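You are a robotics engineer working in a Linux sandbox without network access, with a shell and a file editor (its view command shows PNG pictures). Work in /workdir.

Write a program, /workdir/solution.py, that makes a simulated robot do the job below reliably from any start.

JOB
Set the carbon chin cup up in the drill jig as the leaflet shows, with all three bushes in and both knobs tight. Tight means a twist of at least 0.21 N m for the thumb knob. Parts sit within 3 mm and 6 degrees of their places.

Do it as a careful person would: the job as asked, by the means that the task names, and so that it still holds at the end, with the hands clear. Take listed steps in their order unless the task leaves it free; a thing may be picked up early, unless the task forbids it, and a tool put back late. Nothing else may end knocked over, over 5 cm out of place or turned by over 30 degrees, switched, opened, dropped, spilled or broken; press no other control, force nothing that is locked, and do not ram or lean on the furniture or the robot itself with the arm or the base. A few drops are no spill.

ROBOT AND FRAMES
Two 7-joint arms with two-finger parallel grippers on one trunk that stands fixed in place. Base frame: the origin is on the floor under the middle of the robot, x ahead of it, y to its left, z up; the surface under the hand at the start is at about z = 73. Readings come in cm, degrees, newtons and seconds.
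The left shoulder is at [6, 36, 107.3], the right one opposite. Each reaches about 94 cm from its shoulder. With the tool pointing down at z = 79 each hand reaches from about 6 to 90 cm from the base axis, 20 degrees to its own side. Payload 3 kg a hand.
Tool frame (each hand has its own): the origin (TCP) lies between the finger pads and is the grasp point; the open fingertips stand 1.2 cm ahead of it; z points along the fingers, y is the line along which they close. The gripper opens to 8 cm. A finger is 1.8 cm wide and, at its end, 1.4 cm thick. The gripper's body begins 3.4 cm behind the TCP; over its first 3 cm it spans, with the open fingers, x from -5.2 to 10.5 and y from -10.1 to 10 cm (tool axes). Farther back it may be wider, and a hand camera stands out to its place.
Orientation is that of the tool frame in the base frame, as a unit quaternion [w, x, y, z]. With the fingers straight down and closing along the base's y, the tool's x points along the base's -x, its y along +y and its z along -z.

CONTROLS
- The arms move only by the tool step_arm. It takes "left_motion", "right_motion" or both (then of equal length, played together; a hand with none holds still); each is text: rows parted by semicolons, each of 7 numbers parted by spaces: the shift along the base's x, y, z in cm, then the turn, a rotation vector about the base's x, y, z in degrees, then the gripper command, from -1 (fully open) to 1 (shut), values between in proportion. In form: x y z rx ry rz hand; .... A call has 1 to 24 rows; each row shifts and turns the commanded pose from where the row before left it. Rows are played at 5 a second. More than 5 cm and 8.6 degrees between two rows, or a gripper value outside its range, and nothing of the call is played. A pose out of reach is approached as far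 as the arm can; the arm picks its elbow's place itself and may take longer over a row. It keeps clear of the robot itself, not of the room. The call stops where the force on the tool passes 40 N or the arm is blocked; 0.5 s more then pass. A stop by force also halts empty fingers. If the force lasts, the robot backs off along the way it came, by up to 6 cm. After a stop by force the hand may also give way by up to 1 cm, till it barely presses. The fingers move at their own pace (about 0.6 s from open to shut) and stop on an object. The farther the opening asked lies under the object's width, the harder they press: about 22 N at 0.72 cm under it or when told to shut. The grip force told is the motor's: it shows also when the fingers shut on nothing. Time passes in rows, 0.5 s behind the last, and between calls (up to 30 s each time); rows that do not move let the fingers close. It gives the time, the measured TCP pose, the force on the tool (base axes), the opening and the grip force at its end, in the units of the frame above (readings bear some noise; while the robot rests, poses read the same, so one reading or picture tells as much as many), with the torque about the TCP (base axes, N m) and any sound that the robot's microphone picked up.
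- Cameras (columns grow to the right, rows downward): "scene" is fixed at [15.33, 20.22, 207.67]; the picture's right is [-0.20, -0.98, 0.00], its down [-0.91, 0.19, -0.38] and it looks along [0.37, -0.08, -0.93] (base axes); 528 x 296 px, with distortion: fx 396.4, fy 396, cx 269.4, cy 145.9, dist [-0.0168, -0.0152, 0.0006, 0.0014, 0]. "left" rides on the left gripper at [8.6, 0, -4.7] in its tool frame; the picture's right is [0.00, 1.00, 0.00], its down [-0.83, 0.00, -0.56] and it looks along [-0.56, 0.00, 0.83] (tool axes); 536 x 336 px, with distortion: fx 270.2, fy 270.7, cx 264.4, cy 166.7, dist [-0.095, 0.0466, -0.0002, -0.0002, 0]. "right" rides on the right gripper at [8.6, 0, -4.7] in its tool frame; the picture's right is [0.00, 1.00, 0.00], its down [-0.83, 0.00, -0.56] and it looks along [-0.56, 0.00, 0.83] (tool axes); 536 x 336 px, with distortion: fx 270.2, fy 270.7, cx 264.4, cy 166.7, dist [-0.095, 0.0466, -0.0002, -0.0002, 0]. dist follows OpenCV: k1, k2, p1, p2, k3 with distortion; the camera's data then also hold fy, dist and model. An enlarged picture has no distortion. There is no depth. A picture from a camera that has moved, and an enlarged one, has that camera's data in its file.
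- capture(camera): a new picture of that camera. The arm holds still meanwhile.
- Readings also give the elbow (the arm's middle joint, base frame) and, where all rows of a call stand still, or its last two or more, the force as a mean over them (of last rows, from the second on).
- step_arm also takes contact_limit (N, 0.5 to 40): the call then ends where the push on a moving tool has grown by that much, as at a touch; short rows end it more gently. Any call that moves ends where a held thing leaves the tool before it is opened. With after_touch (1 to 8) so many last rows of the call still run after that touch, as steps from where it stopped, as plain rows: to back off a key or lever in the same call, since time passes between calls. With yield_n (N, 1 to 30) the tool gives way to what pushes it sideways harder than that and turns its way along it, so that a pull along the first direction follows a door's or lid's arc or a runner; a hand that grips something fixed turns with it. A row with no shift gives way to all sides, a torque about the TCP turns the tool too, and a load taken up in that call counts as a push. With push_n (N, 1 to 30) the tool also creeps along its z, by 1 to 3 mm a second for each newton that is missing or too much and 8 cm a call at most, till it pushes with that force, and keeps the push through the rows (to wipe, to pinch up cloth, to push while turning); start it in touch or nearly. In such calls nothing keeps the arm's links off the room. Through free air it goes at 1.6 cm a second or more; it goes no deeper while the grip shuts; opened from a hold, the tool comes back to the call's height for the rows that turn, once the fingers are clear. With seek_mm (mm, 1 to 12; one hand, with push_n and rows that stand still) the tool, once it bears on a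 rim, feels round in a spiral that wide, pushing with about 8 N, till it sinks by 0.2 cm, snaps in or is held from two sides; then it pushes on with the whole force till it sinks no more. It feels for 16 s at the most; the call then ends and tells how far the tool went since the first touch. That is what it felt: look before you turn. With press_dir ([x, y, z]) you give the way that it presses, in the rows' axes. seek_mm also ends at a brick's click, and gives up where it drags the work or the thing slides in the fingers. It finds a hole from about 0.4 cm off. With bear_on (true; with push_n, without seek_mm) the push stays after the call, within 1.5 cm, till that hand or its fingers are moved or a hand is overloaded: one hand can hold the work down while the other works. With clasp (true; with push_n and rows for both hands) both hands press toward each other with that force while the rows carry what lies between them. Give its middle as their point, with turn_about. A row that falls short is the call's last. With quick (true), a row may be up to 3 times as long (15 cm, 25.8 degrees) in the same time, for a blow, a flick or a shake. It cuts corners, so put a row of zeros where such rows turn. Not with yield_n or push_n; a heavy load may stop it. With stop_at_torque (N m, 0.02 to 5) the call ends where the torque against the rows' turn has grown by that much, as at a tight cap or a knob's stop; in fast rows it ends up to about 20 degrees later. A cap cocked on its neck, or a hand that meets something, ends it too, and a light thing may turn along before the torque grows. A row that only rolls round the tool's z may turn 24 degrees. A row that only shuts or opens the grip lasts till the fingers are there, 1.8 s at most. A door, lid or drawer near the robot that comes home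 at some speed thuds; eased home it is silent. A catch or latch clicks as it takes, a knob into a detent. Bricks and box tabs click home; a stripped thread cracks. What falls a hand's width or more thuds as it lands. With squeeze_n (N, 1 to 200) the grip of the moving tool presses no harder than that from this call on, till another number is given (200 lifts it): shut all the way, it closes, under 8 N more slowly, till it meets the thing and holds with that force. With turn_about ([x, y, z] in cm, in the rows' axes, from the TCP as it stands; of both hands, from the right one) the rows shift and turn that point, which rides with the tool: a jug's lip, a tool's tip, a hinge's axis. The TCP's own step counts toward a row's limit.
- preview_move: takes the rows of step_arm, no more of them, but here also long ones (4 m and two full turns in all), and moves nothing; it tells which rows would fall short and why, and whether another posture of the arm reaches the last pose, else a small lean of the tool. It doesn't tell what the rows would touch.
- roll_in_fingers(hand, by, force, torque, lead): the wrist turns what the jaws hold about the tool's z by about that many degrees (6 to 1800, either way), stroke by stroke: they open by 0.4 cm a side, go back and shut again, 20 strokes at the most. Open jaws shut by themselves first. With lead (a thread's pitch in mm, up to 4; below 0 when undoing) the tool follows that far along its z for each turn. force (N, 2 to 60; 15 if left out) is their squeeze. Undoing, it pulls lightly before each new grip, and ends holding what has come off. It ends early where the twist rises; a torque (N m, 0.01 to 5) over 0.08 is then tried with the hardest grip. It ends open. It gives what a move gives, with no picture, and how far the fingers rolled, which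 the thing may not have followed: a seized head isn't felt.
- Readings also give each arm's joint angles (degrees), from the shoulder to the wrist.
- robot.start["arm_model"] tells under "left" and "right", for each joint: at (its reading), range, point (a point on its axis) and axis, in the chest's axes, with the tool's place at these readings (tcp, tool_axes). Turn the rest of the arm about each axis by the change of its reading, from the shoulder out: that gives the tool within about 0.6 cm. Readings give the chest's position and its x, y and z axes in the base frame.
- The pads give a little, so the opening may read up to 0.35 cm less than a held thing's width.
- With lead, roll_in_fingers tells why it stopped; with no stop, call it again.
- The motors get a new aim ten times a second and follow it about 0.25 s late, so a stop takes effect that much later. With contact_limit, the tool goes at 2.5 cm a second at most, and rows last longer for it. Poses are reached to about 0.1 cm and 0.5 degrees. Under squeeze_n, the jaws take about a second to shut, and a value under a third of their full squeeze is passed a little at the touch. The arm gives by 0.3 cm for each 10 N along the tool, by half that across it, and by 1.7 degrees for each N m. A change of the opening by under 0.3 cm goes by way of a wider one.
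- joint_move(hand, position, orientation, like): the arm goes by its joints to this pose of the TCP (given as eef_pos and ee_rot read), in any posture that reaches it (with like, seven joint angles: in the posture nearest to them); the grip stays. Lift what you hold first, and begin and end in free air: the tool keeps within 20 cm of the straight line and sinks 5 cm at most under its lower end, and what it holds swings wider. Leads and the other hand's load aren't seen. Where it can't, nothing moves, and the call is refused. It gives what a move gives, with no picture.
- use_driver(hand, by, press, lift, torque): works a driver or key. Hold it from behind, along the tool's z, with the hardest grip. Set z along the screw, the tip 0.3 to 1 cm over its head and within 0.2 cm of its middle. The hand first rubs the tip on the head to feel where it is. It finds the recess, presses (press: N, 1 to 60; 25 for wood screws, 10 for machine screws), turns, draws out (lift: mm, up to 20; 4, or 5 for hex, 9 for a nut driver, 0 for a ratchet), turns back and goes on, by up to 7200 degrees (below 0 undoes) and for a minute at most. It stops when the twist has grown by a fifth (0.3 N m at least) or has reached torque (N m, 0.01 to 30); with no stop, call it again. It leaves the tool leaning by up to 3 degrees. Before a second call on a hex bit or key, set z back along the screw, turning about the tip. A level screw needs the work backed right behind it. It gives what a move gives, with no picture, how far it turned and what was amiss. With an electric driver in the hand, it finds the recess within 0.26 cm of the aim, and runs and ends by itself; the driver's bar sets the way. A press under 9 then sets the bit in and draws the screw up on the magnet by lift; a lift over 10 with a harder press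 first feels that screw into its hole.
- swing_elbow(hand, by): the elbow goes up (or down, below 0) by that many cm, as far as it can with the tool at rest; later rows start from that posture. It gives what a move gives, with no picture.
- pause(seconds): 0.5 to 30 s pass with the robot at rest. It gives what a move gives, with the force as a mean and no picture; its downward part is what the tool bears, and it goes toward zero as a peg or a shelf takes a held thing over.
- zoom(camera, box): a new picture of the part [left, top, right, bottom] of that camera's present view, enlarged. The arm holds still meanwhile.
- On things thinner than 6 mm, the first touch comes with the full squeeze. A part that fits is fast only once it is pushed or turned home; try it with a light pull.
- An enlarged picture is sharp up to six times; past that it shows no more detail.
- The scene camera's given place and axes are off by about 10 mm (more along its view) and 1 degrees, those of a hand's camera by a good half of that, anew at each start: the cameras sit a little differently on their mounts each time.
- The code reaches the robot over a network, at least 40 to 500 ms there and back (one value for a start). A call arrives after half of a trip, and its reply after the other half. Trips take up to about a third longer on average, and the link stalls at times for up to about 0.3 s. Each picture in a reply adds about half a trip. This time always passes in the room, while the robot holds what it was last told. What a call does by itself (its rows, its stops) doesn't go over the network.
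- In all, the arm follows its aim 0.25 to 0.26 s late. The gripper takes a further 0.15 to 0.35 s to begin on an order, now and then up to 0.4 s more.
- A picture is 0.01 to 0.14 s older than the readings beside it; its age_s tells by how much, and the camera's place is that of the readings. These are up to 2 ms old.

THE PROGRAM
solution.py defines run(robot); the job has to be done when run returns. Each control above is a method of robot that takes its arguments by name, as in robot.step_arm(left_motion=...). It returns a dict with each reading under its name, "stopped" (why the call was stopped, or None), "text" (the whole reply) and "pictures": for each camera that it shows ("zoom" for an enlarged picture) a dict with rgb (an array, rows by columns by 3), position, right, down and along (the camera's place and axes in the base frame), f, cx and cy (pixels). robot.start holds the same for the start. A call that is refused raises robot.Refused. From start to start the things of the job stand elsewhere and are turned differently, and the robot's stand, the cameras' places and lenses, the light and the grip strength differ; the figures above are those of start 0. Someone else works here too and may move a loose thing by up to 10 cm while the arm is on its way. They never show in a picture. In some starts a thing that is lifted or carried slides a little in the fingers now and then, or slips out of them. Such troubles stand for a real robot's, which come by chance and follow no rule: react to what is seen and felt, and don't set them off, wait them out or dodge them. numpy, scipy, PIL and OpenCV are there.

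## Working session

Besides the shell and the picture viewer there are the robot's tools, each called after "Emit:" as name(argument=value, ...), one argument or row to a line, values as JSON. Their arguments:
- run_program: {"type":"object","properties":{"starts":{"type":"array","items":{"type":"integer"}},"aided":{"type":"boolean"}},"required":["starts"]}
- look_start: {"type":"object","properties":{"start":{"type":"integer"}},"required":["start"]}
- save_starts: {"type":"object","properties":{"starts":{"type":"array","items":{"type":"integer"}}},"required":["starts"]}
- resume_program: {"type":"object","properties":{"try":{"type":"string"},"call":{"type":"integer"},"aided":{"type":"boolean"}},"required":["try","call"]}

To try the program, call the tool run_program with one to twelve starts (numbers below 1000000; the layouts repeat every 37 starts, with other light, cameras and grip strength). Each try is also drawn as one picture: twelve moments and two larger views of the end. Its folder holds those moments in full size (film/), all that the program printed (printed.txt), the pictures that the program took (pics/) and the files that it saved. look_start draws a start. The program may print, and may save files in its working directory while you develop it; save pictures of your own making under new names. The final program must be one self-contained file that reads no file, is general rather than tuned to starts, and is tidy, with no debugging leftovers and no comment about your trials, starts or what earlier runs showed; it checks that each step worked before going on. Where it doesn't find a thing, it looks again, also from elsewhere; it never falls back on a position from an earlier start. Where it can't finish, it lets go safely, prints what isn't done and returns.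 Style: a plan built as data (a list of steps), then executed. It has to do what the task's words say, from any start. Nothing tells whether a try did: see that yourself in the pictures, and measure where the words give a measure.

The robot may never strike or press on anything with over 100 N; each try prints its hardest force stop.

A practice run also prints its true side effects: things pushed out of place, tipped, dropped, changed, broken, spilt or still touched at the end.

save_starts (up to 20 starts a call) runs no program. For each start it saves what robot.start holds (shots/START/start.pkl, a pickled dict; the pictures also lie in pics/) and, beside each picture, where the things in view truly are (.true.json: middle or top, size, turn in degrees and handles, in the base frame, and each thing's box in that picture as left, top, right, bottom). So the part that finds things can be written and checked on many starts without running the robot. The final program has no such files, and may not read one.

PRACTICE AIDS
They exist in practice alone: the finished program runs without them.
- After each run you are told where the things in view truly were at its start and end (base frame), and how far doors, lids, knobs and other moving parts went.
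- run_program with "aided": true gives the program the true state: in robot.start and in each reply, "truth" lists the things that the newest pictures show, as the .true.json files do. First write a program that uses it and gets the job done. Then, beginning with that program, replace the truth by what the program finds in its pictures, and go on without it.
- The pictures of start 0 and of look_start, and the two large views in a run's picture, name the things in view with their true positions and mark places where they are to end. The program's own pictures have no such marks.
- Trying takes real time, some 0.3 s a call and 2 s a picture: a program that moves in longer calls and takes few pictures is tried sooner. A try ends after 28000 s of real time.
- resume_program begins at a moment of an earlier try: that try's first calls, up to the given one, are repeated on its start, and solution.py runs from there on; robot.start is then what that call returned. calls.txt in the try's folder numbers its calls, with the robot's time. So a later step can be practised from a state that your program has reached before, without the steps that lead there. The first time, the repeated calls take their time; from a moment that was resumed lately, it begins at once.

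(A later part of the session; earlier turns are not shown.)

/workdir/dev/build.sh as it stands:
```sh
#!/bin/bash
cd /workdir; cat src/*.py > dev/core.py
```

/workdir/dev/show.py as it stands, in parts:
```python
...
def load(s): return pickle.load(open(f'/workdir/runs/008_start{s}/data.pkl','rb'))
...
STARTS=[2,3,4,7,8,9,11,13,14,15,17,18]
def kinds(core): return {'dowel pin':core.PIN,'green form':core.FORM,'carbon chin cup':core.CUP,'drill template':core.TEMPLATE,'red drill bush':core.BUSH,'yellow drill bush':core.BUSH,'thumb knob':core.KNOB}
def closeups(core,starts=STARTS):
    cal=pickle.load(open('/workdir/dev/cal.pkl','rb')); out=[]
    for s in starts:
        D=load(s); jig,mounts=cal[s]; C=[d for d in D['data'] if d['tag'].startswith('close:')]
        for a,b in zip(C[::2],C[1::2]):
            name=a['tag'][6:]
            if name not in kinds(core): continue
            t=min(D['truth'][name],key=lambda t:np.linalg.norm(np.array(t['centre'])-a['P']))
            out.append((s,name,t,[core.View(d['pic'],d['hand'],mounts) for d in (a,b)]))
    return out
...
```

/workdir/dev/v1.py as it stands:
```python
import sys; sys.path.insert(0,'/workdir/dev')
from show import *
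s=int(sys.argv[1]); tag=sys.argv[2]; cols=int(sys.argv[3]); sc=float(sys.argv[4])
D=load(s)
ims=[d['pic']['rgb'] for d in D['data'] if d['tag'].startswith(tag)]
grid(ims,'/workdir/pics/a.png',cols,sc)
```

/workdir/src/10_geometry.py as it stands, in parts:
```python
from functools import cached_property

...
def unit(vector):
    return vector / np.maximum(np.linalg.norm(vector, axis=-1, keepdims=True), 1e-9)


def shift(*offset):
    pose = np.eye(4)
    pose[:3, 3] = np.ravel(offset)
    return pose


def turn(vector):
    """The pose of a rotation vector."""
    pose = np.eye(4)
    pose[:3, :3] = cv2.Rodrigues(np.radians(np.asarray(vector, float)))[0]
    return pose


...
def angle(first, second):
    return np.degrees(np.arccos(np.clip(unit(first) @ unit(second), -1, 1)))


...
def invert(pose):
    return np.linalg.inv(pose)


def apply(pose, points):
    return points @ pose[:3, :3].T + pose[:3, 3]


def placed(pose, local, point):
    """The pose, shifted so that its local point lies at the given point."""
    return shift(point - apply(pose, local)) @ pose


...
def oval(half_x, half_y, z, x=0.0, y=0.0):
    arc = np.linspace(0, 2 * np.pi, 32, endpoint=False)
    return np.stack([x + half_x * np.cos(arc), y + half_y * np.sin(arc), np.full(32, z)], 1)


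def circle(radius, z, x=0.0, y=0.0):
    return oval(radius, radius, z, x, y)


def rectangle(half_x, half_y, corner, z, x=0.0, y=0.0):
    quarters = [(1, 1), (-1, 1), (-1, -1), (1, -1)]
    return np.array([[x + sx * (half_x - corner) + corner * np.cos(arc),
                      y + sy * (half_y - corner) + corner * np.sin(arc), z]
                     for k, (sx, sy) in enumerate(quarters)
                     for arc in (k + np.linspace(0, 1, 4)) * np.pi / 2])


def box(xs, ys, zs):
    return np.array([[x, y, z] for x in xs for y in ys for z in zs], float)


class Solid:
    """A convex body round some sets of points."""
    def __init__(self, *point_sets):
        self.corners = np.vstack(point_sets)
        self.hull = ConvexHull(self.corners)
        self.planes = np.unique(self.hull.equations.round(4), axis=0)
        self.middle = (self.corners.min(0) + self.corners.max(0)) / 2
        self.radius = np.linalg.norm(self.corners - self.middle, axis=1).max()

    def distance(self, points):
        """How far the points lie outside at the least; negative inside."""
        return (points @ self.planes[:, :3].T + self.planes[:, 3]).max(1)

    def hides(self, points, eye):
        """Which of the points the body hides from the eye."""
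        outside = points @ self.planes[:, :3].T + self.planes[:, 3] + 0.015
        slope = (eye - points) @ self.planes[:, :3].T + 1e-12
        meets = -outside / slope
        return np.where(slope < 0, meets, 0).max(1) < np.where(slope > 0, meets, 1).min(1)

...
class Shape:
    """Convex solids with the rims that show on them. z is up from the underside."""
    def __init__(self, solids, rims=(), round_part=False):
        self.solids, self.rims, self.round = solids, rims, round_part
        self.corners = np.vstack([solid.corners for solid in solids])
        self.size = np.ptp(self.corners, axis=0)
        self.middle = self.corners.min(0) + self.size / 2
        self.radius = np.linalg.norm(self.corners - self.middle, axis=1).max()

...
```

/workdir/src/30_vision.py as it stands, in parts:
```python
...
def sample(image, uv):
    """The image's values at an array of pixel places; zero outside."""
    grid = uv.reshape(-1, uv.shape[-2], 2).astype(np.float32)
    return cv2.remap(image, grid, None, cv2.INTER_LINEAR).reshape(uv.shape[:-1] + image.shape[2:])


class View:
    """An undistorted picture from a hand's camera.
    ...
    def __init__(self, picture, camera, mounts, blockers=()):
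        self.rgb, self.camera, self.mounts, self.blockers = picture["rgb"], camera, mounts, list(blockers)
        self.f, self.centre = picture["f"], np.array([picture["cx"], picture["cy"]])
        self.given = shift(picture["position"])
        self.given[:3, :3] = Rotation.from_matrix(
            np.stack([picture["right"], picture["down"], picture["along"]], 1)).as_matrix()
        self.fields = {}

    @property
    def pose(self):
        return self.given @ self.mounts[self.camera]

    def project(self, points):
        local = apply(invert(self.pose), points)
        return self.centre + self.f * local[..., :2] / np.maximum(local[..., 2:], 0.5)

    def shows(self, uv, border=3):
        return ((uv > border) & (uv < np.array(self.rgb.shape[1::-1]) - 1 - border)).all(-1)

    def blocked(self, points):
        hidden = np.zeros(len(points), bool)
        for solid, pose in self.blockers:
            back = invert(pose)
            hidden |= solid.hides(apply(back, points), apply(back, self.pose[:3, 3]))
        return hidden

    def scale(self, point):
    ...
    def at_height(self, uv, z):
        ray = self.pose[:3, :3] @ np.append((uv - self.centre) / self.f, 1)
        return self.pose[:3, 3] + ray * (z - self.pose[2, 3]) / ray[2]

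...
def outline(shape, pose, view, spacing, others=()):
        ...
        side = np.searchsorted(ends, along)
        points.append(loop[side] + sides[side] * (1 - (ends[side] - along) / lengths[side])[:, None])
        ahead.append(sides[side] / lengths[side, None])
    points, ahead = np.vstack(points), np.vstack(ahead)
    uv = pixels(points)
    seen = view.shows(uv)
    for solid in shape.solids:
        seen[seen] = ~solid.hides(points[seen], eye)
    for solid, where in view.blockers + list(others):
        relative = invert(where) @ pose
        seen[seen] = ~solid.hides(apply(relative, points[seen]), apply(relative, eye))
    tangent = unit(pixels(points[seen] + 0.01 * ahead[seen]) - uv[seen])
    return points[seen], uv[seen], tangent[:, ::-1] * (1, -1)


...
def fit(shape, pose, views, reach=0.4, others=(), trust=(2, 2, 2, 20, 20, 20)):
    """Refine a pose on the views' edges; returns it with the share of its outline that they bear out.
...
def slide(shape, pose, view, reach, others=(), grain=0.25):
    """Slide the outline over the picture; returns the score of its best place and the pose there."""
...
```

View /workdir/pics/a.png

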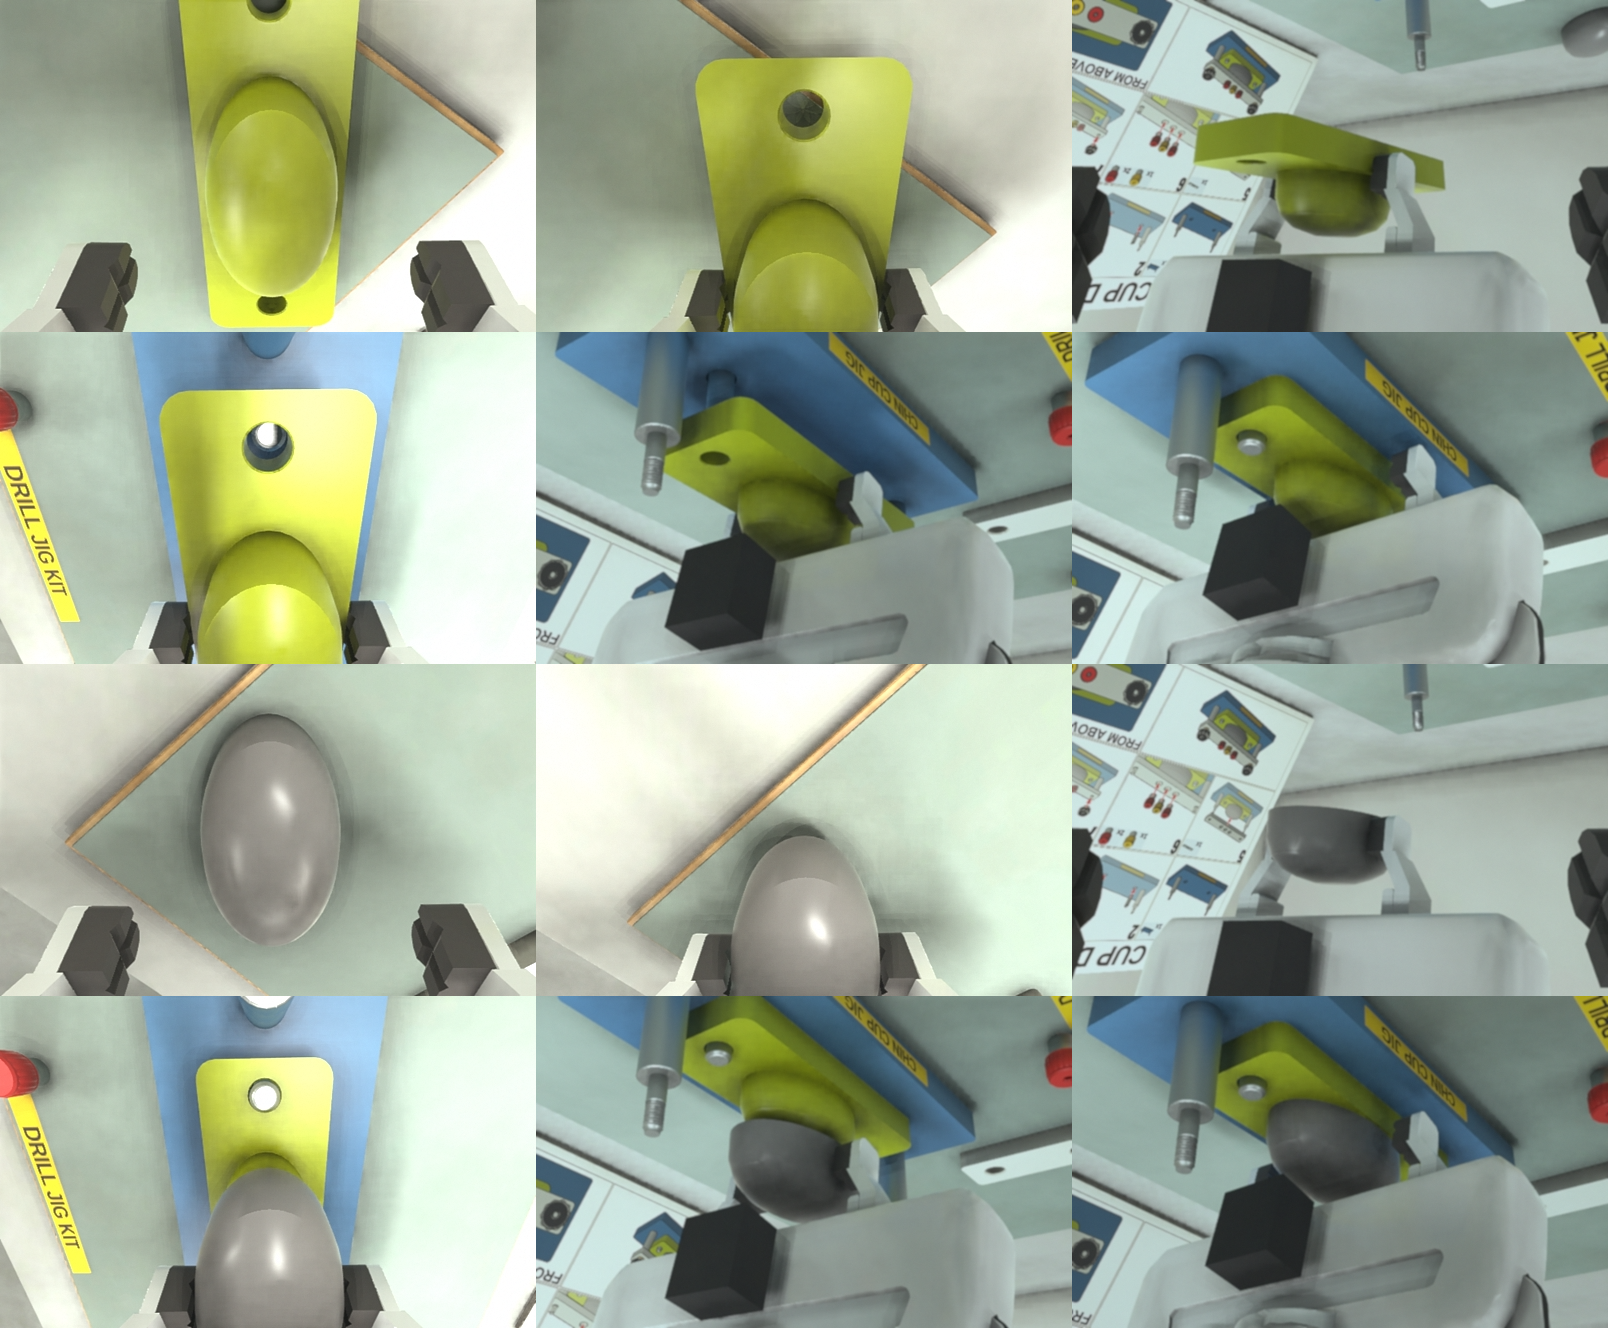

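```bash
cd /workdir && cat > src/20_kit.py <<'E'
# ---------------------------------------------------------------------------
# The kit. The jig's frame lies under the middle of its base, on the kit board,
# with x along the base to the robot's left and y toward the robot.
# ---------------------------------------------------------------------------

TABLE_TOP, BASE_TOP, SHOULDER_TOP, STUD_TOP = -1.0, 2.1, 7.0, 9.5
TABLE_FRONT = 20.5
PIN_X, POST_X, BUSH_X = 6.4, 9.8, 2.7


def lathe(*profile, x=0.0):
    return Solid(*[circle(radius, z, x) for radius, z in profile])


def plate(half_x, half_y, corner, low, high, x=0.0, y=0.0):
    return Solid(*[rectangle(half_x, half_y, corner, z, x, y) for z in (low, high)])


def dome(*profile):
    return Solid(*[oval(half_x, half_y, z) for half_x, half_y, z in profile])


def holes(radius, z, *places):
    return [circle(radius, z, x) for x in places]


def bush(bore):
    return Shape([lathe((0.56, 0), (0.65, 0.1), (0.65, 1.18)),
                  lathe((0.93, 1.18), (1.0, 1.3), (1.0, 2.3), (0.94, 2.42), (0.88, 2.5))],
                 holes(bore, 2.48, 0) + holes(bore, 0, 0) + holes(0.94, 2.42, 0) + holes(0.94, 1.18, 0), True)


BOARD = plate(38, 16, 0.1, TABLE_TOP, 0, y=-1.5)
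RACKS = [plate(1.9, 4.9, 0.3, 0, 1.4, 19, 6.5), plate(8, 2, 0.3, 0, 1.4, -25, 8.5)]
BASE = Shape([plate(12, 5, 0.4, 0, BASE_TOP)]
             + [lathe((0.9, BASE_TOP), (0.9, SHOULDER_TOP), x=x) for x in (-POST_X, POST_X)]
             + [lathe((0.4, SHOULDER_TOP), (0.4, STUD_TOP - 0.1), (0.3, STUD_TOP), x=x) for x in (-POST_X, POST_X)],
             [rectangle(12, 5, 0.4, BASE_TOP)] + holes(0.9, SHOULDER_TOP, -POST_X, POST_X)
             + holes(0.66, BASE_TOP, -PIN_X, PIN_X))
LEAFLET = Shape([Solid(box((-21, 21), (0, -0.3), (0,)), box((-21, 21), (-18.5, -18.8), (26.5,)))])


def redness(rgb):
    return (rgb[..., 0] - rgb[..., 1:].max(-1)) / (rgb.mean(-1) + 20)


def yellowness(rgb):
    return (rgb[..., :2].min(-1) - rgb[..., 2]) / (rgb.mean(-1) + 20)


def blueness(rgb):
    return (rgb[..., 2] - rgb[..., 0]) / (rgb.mean(-1) + 20)


def greyness(rgb):
    return 0.6 - np.ptp(rgb, axis=-1) / (rgb.mean(-1) + 20)


def lightness(rgb):
    return np.log(rgb.mean(-1) + 10)


def darkness(rgb):
    return -lightness(rgb)


@dataclass(frozen=True, eq=False)
class Kind:
    """A kind of part.

    colour is high on its last solid; each cue is a colour measure that forms
    a blob on the part, with that blob's radius. It is gripped across its
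    width at the grip height.
    """
    name: str
    shape: Shape
    count: int
    colour: object
    cues: tuple
    width: float
    grip_height: float


PIN = Kind("dowel pin",
           Shape([lathe((0.44, 0), (0.6, 0.14), (0.6, 3.46), (0.44, 3.6))],
                 holes(0.6, 0.14, 0) + holes(0.6, 3.46, 0), True),
           2, greyness, ((darkness, 0.6), (lightness, 0.4)), 1.2, 2.9)
FORM = Kind("green form",
            Shape([plate(7.8, 2.7, 0.8, 0, 1.6),
                   dome((4.0, 2.25, 1.6), (3.95, 2.23, 3.05), (3.25, 1.83, 3.7), (1.9, 1.1, 4.12), (0.5, 0.3, 4.3))],
                  [rectangle(7.8, 2.7, 0.8, 1.6)] + holes(0.64, 1.6, -PIN_X, PIN_X)),
            1, yellowness, ((yellowness, 2.5),), 5.4, 1.2)
CUP = Kind("chin cup",
           Shape([dome((4.53, 2.5, 0), (4.47, 2.5, 1.56), (3.78, 2.12, 2.3), (2.2, 1.24, 2.8), (0.5, 0.3, 3.0))]),
           1, greyness, ((darkness, 2.0),), 5.0, 1.1)
TEMPLATE = Kind("drill template",
                Shape([plate(11.4, 1.9, 0.4, 0, 1.2)],
                      [rectangle(11.4, 1.9, 0.4, 1.2)] + holes(0.74, 1.2, -BUSH_X, 0, BUSH_X)
                      + holes(0.48, 1.2, -POST_X, POST_X)),
                1, greyness, ((darkness, 0.5),), 3.8, 0.7)
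RED_BUSH = Kind("red bush", bush(0.2), 2, redness, ((redness, 0.9),), 1.95, 1.9)
YELLOW_BUSH = Kind("yellow bush", bush(0.3), 1, yellowness, ((yellowness, 0.9),), 1.95, 1.9)
KNOB = Kind("thumb knob",
            Shape([lathe((0.8, 0), (0.8, 0.82)), lathe((1.5, 0.82), (1.64, 0.9), (1.64, 2.03), (1.5, 2.2))],
                  holes(1.5, 2.2, 0) + holes(0.42, 2.2, 0) + holes(0.42, 0, 0) + holes(0.8, 0, 0), True),
            2, greyness, ((darkness, 1.3),), 3.2, 1.55)
KINDS = (FORM, RED_BUSH, YELLOW_BUSH, KNOB, TEMPLATE, CUP, PIN)


# ---------------------------------------------------------------------------
# The gripper, in its tool frame
# ---------------------------------------------------------------------------

DOWN = np.diag([-1.0, 1.0, -1.0, 1.0])
LENS = shift(8.6, 0, -4.7) @ turn(-34.25 * Y) @ turn(90 * Z)
BODY = [((-2.1, 2.1), (-10.1, 10.1), (-10, -3.4)),
        ((-5.3, -2), (-1.7, 1.7), (-8.5, -4.4)),
        ((7.3, 11.2), (-1.8, 1.8), (-8.7, -4.7)),
        ((2, 9), (-1.2, 1.2), (-11, -6.5)),
        ((-4.8, 4.8), (-4.8, 4.8), (-17, -10)),
        ((-7, 7), (-7, 7), (-30, -17))]


def finger_boxes(opening):
    half = opening / 2
    return [((-across, across), sorted((side * half, side * (half + thick))), along)
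            for side in (-1, 1)
            for across, thick, along in ((0.92, 1.45, (-0.6, 1.2)), (1.05, 2.0, (-2, -0.6)), (1.05, 2.7, (-3.4, -2)))]


def gripper_solids(opening):
    return [Solid(box(*sides)) for sides in finger_boxes(opening) + BODY[:2]]


E
cat > src/40_bench.py <<'E'
# ---------------------------------------------------------------------------
# What stands on the bench, and how it is found in pictures
# ---------------------------------------------------------------------------

SURE, LIKELY = 0.55, 0.42


@dataclass(eq=False)
class Part:
    kind: Kind
    pose: np.ndarray
    score: float
    seated: bool = False

    @property
    def middle(self):
        return apply(self.pose, self.kind.shape.middle)

    @property
    def tilt(self):
        return angle(self.pose[:3, 2], Z)


def blobs(strength, radius):
    """The pixels and strengths of an image's light blobs of about that radius, the strongest first."""
    smooth = cv2.GaussianBlur(strength.astype(np.float32), (0, 0), 0.75 * radius)
    xx, yy, xy = (cv2.Sobel(smooth, -1, *order, scale=radius ** 2 / 4) for order in ((2, 0), (0, 2), (1, 1)))
    bulge = -(xx + yy) / 2 - 0.7 * np.hypot((xx - yy) / 2, xy)
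    rows, columns = np.nonzero((bulge == ndimage.maximum_filter(bulge, 2 * int(radius) + 3)) & (bulge > 0.015))
    order = np.argsort(-bulge[rows, columns])
    return rows[order], columns[order], bulge[rows, columns][order]


def stances(shape):
    """Ways in which the shape may lie, in groups from the likeliest on."""
    if shape.round:
        return [[np.eye(4)],
                [turn(180 * Y)] + [turn(yaw * Z) @ turn(90 * Y) for yaw in range(0, 360, 24)]
                + [turn(yaw * Z) @ turn(45 * Y) for yaw in range(0, 360, 45)]]
    yaws = np.linspace(0, 180, int(2.8 * shape.radius), endpoint=False)
    return [[turn(yaw * Z) for yaw in yaws]]


def colour_share(kind, pose, views, others):
    """The share of the part's last solid that shows its colour."""
    corners = kind.shape.solids[-1].corners[::3]
    points = apply(pose, 0.7 * corners + 0.3 * corners.mean(0))
    values = []
    for view in views:
        uv = view.project(points)
        uv = uv[view.shows(uv) & ~view.hidden(points, others)]
        if len(uv):
            values.extend(kind.colour(sample(view.rgb, uv).astype(float)) > 0.25)
    return np.mean(values) if values else 0.0


class Bench:
    """The jig, the leaflet and the parts, as last seen."""

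    def __init__(self, jig):
        self.jig, self.leaflet, self.parts = jig, None, []

    def local(self, points):
        return apply(invert(self.jig), points)

    def bodies(self, but=None):
        """(solid, pose) for all that stands on the board and the table, but for one part."""
        things = [(solid, self.jig) for solid in BASE.solids + RACKS]
        things += [(LEAFLET.solids[0], self.leaflet)] * (self.leaflet is not None)
        return things + [(solid, part.pose) for part in self.parts if part is not but
                         for solid in part.kind.shape.solids]

    def floor(self, points):
        """The height of the flat surface under each point."""
        heights = np.full(len(points), self.jig[2, 3] + TABLE_TOP)
        ledges = [(solid, self.jig) for solid in [BOARD, BASE.solids[0], *RACKS]]
        ledges += [(part.kind.shape.solids[0], part.pose) for part in self.parts
                   if part.seated and part.kind in (FORM, TEMPLATE)]
        for solid, pose in ledges:
            over = (np.abs(apply(invert(pose), points) - solid.middle) < solid.size / 2)[:, :2].all(1)
            heights[over] = np.maximum(heights[over], apply(pose, solid.middle)[2] + solid.size[2] / 2)
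        return heights

    def on_table(self, points):
        x, y, _ = self.local(points).T
        return (np.abs(x) < 62) & (y < TABLE_FRONT) & (y > -42)

    def rests(self, shape, pose, eye):
        """The poses along the eye's ray at which the shape would rest on a surface."""
        middle = apply(pose, shape.middle)
        low, ray = apply(pose, shape.corners)[:, 2].min(), (middle - eye) / (middle - eye)[2]
        near = np.vstack([middle + ray * (self.jig[2, 3] + level - low) + circle(0.8, 0)[::4]
                          for level in (TABLE_TOP, 0, 2, 4, 8)])
        moves = [(level, ray * (level - low)) for level in np.unique(self.floor(near))]
        return [shift(move) @ pose for level, move in moves
                if level in self.floor(middle + move + circle(0.8, 0)[::4])] or [pose]

    def seeds(self, kind, views, near=None):
        """Unexplained blobs of the kind's cues, as (view, point), the strongest first."""
        found, bodies = [], self.bodies()
        for view in views:
            centre = view.at_height(view.centre, self.jig[2, 3] + 1)
            grid = centre + np.dstack([*np.mgrid[-36:36:0.25, -36:36:0.25], np.zeros((288, 288))])
            uv = view.project(grid)
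            flat = cv2.remap(view.rgb, uv.astype(np.float32), None, cv2.INTER_LINEAR,
                             borderMode=cv2.BORDER_REPLICATE).astype(np.float32)
            for cue, radius in kind.cues:
                rows, columns, strengths = blobs(cue(flat), radius * 4)
                points = grid[rows, columns]
                keep = view.shows(uv[rows, columns], 6) & self.on_table(points)
                if near is not None:
                    keep &= np.linalg.norm(points - near[0], axis=1) < near[1]
                keep[keep] = ~view.hidden(points[keep] - 0.7 * unit(view.eye - points[keep]), bodies)
                found += [(strength, view, point) for strength, point in zip(strengths[keep], points[keep])]
        return [(view, point) for _, view, point in sorted(found, key=lambda seed: -seed[0])]

    def judge(self, kind, pose, views, reach, but=None):
        """Fit a part on the views that show it best; returns it with its score."""
        middle, others = apply(pose, kind.shape.middle), self.bodies(but)
        others = [(solid, where) for solid, where in others
                  if np.linalg.norm(apply(where, solid.middle) - middle) < solid.radius + kind.shape.radius + 12]
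        views = [view for view in views
                 if view.shows(view.project(middle), 8) and not view.hidden(middle[None], others)[0]]
        views = sorted(views, key=lambda view: np.linalg.norm(view.eye - middle) / view.f)[:3]
        if not views:
            return Part(kind, pose, 0.0)
        pose, score = fit(kind.shape, pose, views, reach, others, trust=(1, 1, 1, 12, 12, 12))
        return Part(kind, pose, score * min(1.0, colour_share(kind, pose, views, others) / 0.7))

    def match(self, kind, view, point, views):
        """The part that best explains the picture round a point."""
        shape, best = kind.shape, Part(kind, np.eye(4), 0.0)
        for group in stances(shape):
            poses = [self.rests(shape, placed(stance, shape.middle, point), view.eye)[-1] for stance in group]
            scored = [slide(shape, pose, view, 2 + 0.2 * shape.radius, grain=0.15 + 0.02 * shape.radius)
                      for pose in poses]
            for rough, pose in sorted(scored, key=lambda pair: -pair[0])[:3]:
                for resting in self.rests(shape, pose, view.eye) * bool(rough > 0.25):
                    part = self.judge(kind, resting, views, 0.3 + 0.04 * shape.radius)
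                    part.score *= self.plausible(part)
                    best = max(best, part, key=lambda candidate: candidate.score)
        return best

    def plausible(self, part):
        """Whether the part lies on something, and inside nothing."""
        corners = apply(part.pose, part.kind.shape.corners)
        gap = np.percentile(corners[:, 2] - self.floor(corners), 5)
        return bool(self.on_table(part.middle[None])[0] and -1.5 < gap < 1.0 and all(
            solid.distance(apply(invert(pose), part.middle[None]))[0] > 0 for solid, pose in self.bodies(part)))

    def missing(self, kind):
        return kind.count - sum(part.kind is kind for part in self.parts)

    def find(self, kind, views, near=None):
        """Add the missing parts of a kind that the views show, anywhere or near (point, distance)."""
        found, tried = [], []
        for view, point in self.seeds(kind, views, near):
            if sum(part.score > SURE for part in found) >= self.missing(kind) or len(tried) >= 24:
                break
            if sum(np.linalg.norm(point - other) < 1.5 for other in tried) >= 2 or any(
                    view.hidden(point[None] - unit(view.eye - point), [(solid, part.pose)])[0]
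                    for part in found if part.score > SURE for solid in kind.shape.solids):
                continue
            tried.append(point)
            found.append(self.match(kind, view, point, views))
            found.sort(key=lambda part: -part.score)
            found = [part for k, part in enumerate(found) if part.score > LIKELY and all(
                np.linalg.norm(part.middle - other.middle) > kind.width for other in found[:k])]
        self.parts += found[:self.missing(kind)]
        return found, len(tried)


E
python3 - <<'E'
s=open('/workdir/src/30_vision.py').read()
s=s.replace('''    def blocked(self, points):
        hidden = np.zeros(len(points), bool)
        for solid, pose in self.blockers:
            back = invert(pose)
            hidden |= solid.hides(apply(back, points), apply(back, self.pose[:3, 3]))
        return hidden
''','''    def hidden(self, points, others=()):
        """Which of the points lie behind the blockers or other (solid, pose) pairs."""
        hidden, eye = np.zeros(len(points), bool), self.eye
        rays = unit(points - eye)
        for solid, pose in self.blockers + list(others):
            towards = apply(pose, solid.middle) - eye
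            near = ~hidden & (towards @ towards - (rays @ towards) ** 2 < solid.radius ** 2)
            if near.any():
                back = invert(pose)
                hidden[near] = solid.hides(apply(back, points[near]), apply(back, eye))
        return hidden
''').replace('''    def project(self, points):''','''    @property
    def eye(self):
        return self.pose[:3, 3]

    def project(self, points):''').replace('''    for solid, where in view.blockers + list(others):
        relative = invert(where) @ pose
        seen[seen] = ~solid.hides(apply(relative, points[seen]), apply(relative, eye))
''','''    seen[seen] = ~view.hidden(apply(pose, points[seen]), others)
''').replace("return self.pose[:3, 3] + ray * (z - self.pose[2, 3]) / ray[2]","return self.eye + ray * (z - self.eye[2]) / ray[2]")
open('/workdir/src/30_vision.py','w').write(s)
g=open('/workdir/src/10_geometry.py').read()
g=g.replace("from functools","from dataclasses import dataclass\nfrom functools").replace('''        self.middle = (self.corners.min(0) + self.corners.max(0)) / 2
''','''        self.size = np.ptp(self.corners, axis=0)
        self.middle = self.corners.min(0) + self.size / 2
''')
open('/workdir/src/10_geometry.py','w').write(g)
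s=open('/workdir/dev/show.py').read()
s=s.replace("'red drill bush':core.BUSH,'yellow drill bush':core.BUSH","'red drill bush':core.RED_BUSH,'yellow drill bush':core.YELLOW_BUSH")
s+='''
def toolpose(core,p,q):
    T=core.shift(p); T[:3,:3]=core.Rotation.from_quat([*q[1:],q[0]]).as_matrix(); return T
def mkview(core,d,mounts,w=8.0):
    T=toolpose(core,d['p'],d['q'])
    return core.View(d['pic'],d['hand'],mounts,[(s,T) for s in core.gripper_solids(w)[:6]])
'''
open('/workdir/dev/show.py','w').write(s)
E
dev/build.sh; cat > dev/t_find.py <<'E'
import sys,time; sys.path.insert(0,'/workdir/dev')
from show import *; import core; from core import *
np.set_printoptions(precision=2,suppress=True,linewidth=200)
cal=pickle.load(open('/workdir/dev/cal.pkl','rb')); KN={v:k for k,v in kinds(core).items()}
for s in (map(int,sys.argv[1].split(',')) if len(sys.argv)>1 else STARTS):
    D=load(s); jig,mounts=cal[s]
    V=[mkview(core,d,mounts) for d in D['data'] if d['tag'] in('survey',)]
    b=Bench(jig); l=D['truth']['drill jig leaflet'][0]
    b.leaflet=placed(turn((l['yaw']+180)*Z),LEAFLET.middle,np.array(l['centre']))
    line=f'{s:2d} '; t0=time.process_time()
    for k in KINDS:
        t=time.process_time(); f,n=b.find(k,V); T=D['truth'].get(KN[k],[]); o=[]
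        for p in f:
            tt=min(T,key=lambda t:np.linalg.norm(p.middle-t['centre'])); e=np.linalg.norm(p.middle-tt['centre'])
            o.append('%.2f'%p.score+('' if e<.3 else '/e%.1f'%e)+('' if abs(p.tilt-tt['tilt'])<8 else '/t%d:%d'%(p.tilt,tt['tilt'])))
        line+=f"| {k.name.split()[-1] if 'bush' not in k.name else k.name[:3]} {' '.join(o)}{' MISS' if b.missing(k) else ''} n{n} "
    print(line,'%.1fs'%(time.process_time()-t0),flush=True)
E
export OMP_NUM_THREADS=1 OPENBLAS_NUM_THREADS=1; (python3 dev/t_find.py 2,3,4,7,8,9 & python3 dev/t_find.py 11,13,14,15,17,18; wait)
```

```text
11 | form 0.80 n2 | red 0.73 0.73 n2 | yel 0.69 n1 | knob 0.59/t8:0 0.54 0.54/e16.1 0.51/e6.8 0.50/e34.5/t55:0 0.47/e32.6/t54:0 0.46/e46.1/t55:0 n24 | template 0.62/e2.8 n1 | cup 0.55 n4 | pin 0.60 0.59 n17  57.3s
 2 | form 0.83 n10 | red 0.75 0.67 n2 | yel 0.69 n1 | knob 0.66 0.61 n6 | template 0.58/e2.3 0.52/e5.5 n3 | cup 0.66 n15 | pin 0.59/t179:0 0.52/t178:0 0.44/e8.8/t90:0 0.44/e47.5/t40:0 n24  67.2s
 3 | form 0.77 n1 | red 0.69 0.65 n2 | yel 0.49 n24 | knob 0.65 0.63 n3 | template 0.77 0.46/e6.3 n3 | cup 0.52 n24 | pin 0.60 MISS n24  68.0s
13 | form 0.54/e0.5 n24 | red 0.60 0.54 n24 | yel 0.73 n1 | knob 0.68 0.67 n2 | template 0.58 n9 | cup 0.56 n6 | pin 0.60/t179:0 0.47/e0.7/t57:0 n24  99.5s
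 4 | form 0.57/e0.6 n2 | red 0.73 0.68 n2 | yel 0.73 n1 | knob 0.68 0.67 n2 | template 0.73 n1 | cup 0.56 n10 | pin 0.64/t179:0 MISS n24  36.8s
14 | form 0.76 n5 | red 0.70 0.69 n2 | yel 0.72 n1 | knob 0.65 0.63 n2 | template 0.76 0.47/e5.4 n2 | cup 0.60 n11 | pin 0.68/t179:0 0.58 n20  35.9s
 7 | form 0.86 n9 | red 0.75 0.72 n2 | yel 0.67 n1 | knob 0.66 0.61 n2 | template 0.77 0.48/e5.3 n2 | cup 0.68 n15 | pin 0.63/t178:0 MISS n24  57.1s
15 | form 0.80 n5 | red 0.71 0.66 n2 | yel 0.47 n24 | knob 0.69 0.61 n2 | template 0.82 n1 | cup 0.50/e37.2/t14:0 0.49 n24 | pin 0.68/t179:0 MISS n24  61.4s
 8 | form 0.79 n14 | red 0.75 0.69 n2 | yel 0.71 n1 | knob 0.67 0.67 n2 | template 0.79 n1 | cup 0.55/t3:18 n24 | pin 0.68 MISS n24  67.0s
17 | form 0.58/e0.5 n5 | red 0.76 0.69/e0.3 n2 | yel 0.66 n1 | knob 0.63 0.59 n4 | template 0.62/e5.5 n1 | cup 0.72 n10 | pin 0.70 0.51 0.49/e19.2/t47:0 n24  41.4s
 9 | form 0.79 n8 | red 0.79 0.71 n2 | yel 0.67 n1 | knob 0.64 0.63/t9:0 n3 | template 0.86 n1 | cup 0.56 n11 | pin 0.45/e53.9/t42:0 0.43/e22.5/t46:0 0.43/t177:0 0.42/e43.8/t41:0 n24  49.0s
18 | form 0.74 n21 | red 0.76 0.75 n2 | yel 0.65 n1 | knob 0.61 0.56 n4 | template 0.72 0.44/e8.1 n2 | cup 0.63 n13 | pin 0.59 0.59/t177:0 n17  60.6s
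```

```bash
cd /workdir && export OMP_NUM_THREADS=1 OPENBLAS_NUM_THREADS=1; python3 -m cProfile -s tottime dev/t_find.py 8 | head -28 | cut -c1-150; python3 dev/v1.py 9 survey 3 1
```

```text
 8 | form 0.79 n14 | red 0.75 0.69 n2 | yel 0.71 n1 | knob 0.67 0.67 n2 | template 0.79 n1 | cup 0.55/t3:18 n24 | pin 0.68 MISS n24  74.9s
         7395641 function calls (7379529 primitive calls) in 76.747 seconds

   Ordered by: internal time

   ncalls  tottime  percall  cumtime  percall filename:lineno(function)
   145724   13.386    0.000   13.386    0.000 {method 'astype' of 'numpy.ndarray' objects}
    18573    9.326    0.001   10.939    0.001 core.py:116(hides)
   259418    6.967    0.000    6.967    0.000 {method 'reduce' of 'numpy.ufunc' objects}
     8003    4.680    0.001   27.939    0.003 core.py:362(outline)
   249313    3.509    0.000    3.509    0.000 core.py:62(apply)
     6612    3.303    0.000   18.235    0.003 core.py:397(nearest_edges)
     8767    2.848    0.000    2.848    0.000 {remap}
     1391    2.634    0.002   15.098    0.011 core.py:465(slide)
    10577    2.597    0.000    6.907    0.001 core.py:324(hidden)
    73261    2.057    0.000    3.994    0.000 _linalg.py:557(inv)
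    61591    1.332    0.000    5.135    0.000 _linalg.py:2623(norm)
    27640    1.118    0.000    1.541    0.000 numeric.py:1219(roll)
     8003    1.053    0.000    1.053    0.000 {built-in method numpy._core._multiarray_umath.c_einsum}
    27018    0.934    0.000    1.660    0.000 core.py:367(pixels)
     6612    0.744    0.000    5.132    0.001 core.py:427(equations)
   107384    0.699    0.000    1.020    0.000 numeric.py:1420(normalize_axis_tuple)
    10176    0.619    0.000    1.520    0.000 core.py:317(project)
    13224    0.617    0.000    1.953    0.000 numeric.py:1556(cross)
     6612    0.595    0.000   44.369    0.007 core.py:416(__init__)
     8003    0.574    0.000   14.306    0.002 core.py:344(edges)
     4598    0.552    0.000    1.959    0.000 core.py:586(floor)
    18898    0.459    0.000    0.506    0.000 shape_base.py:380(stack)
```

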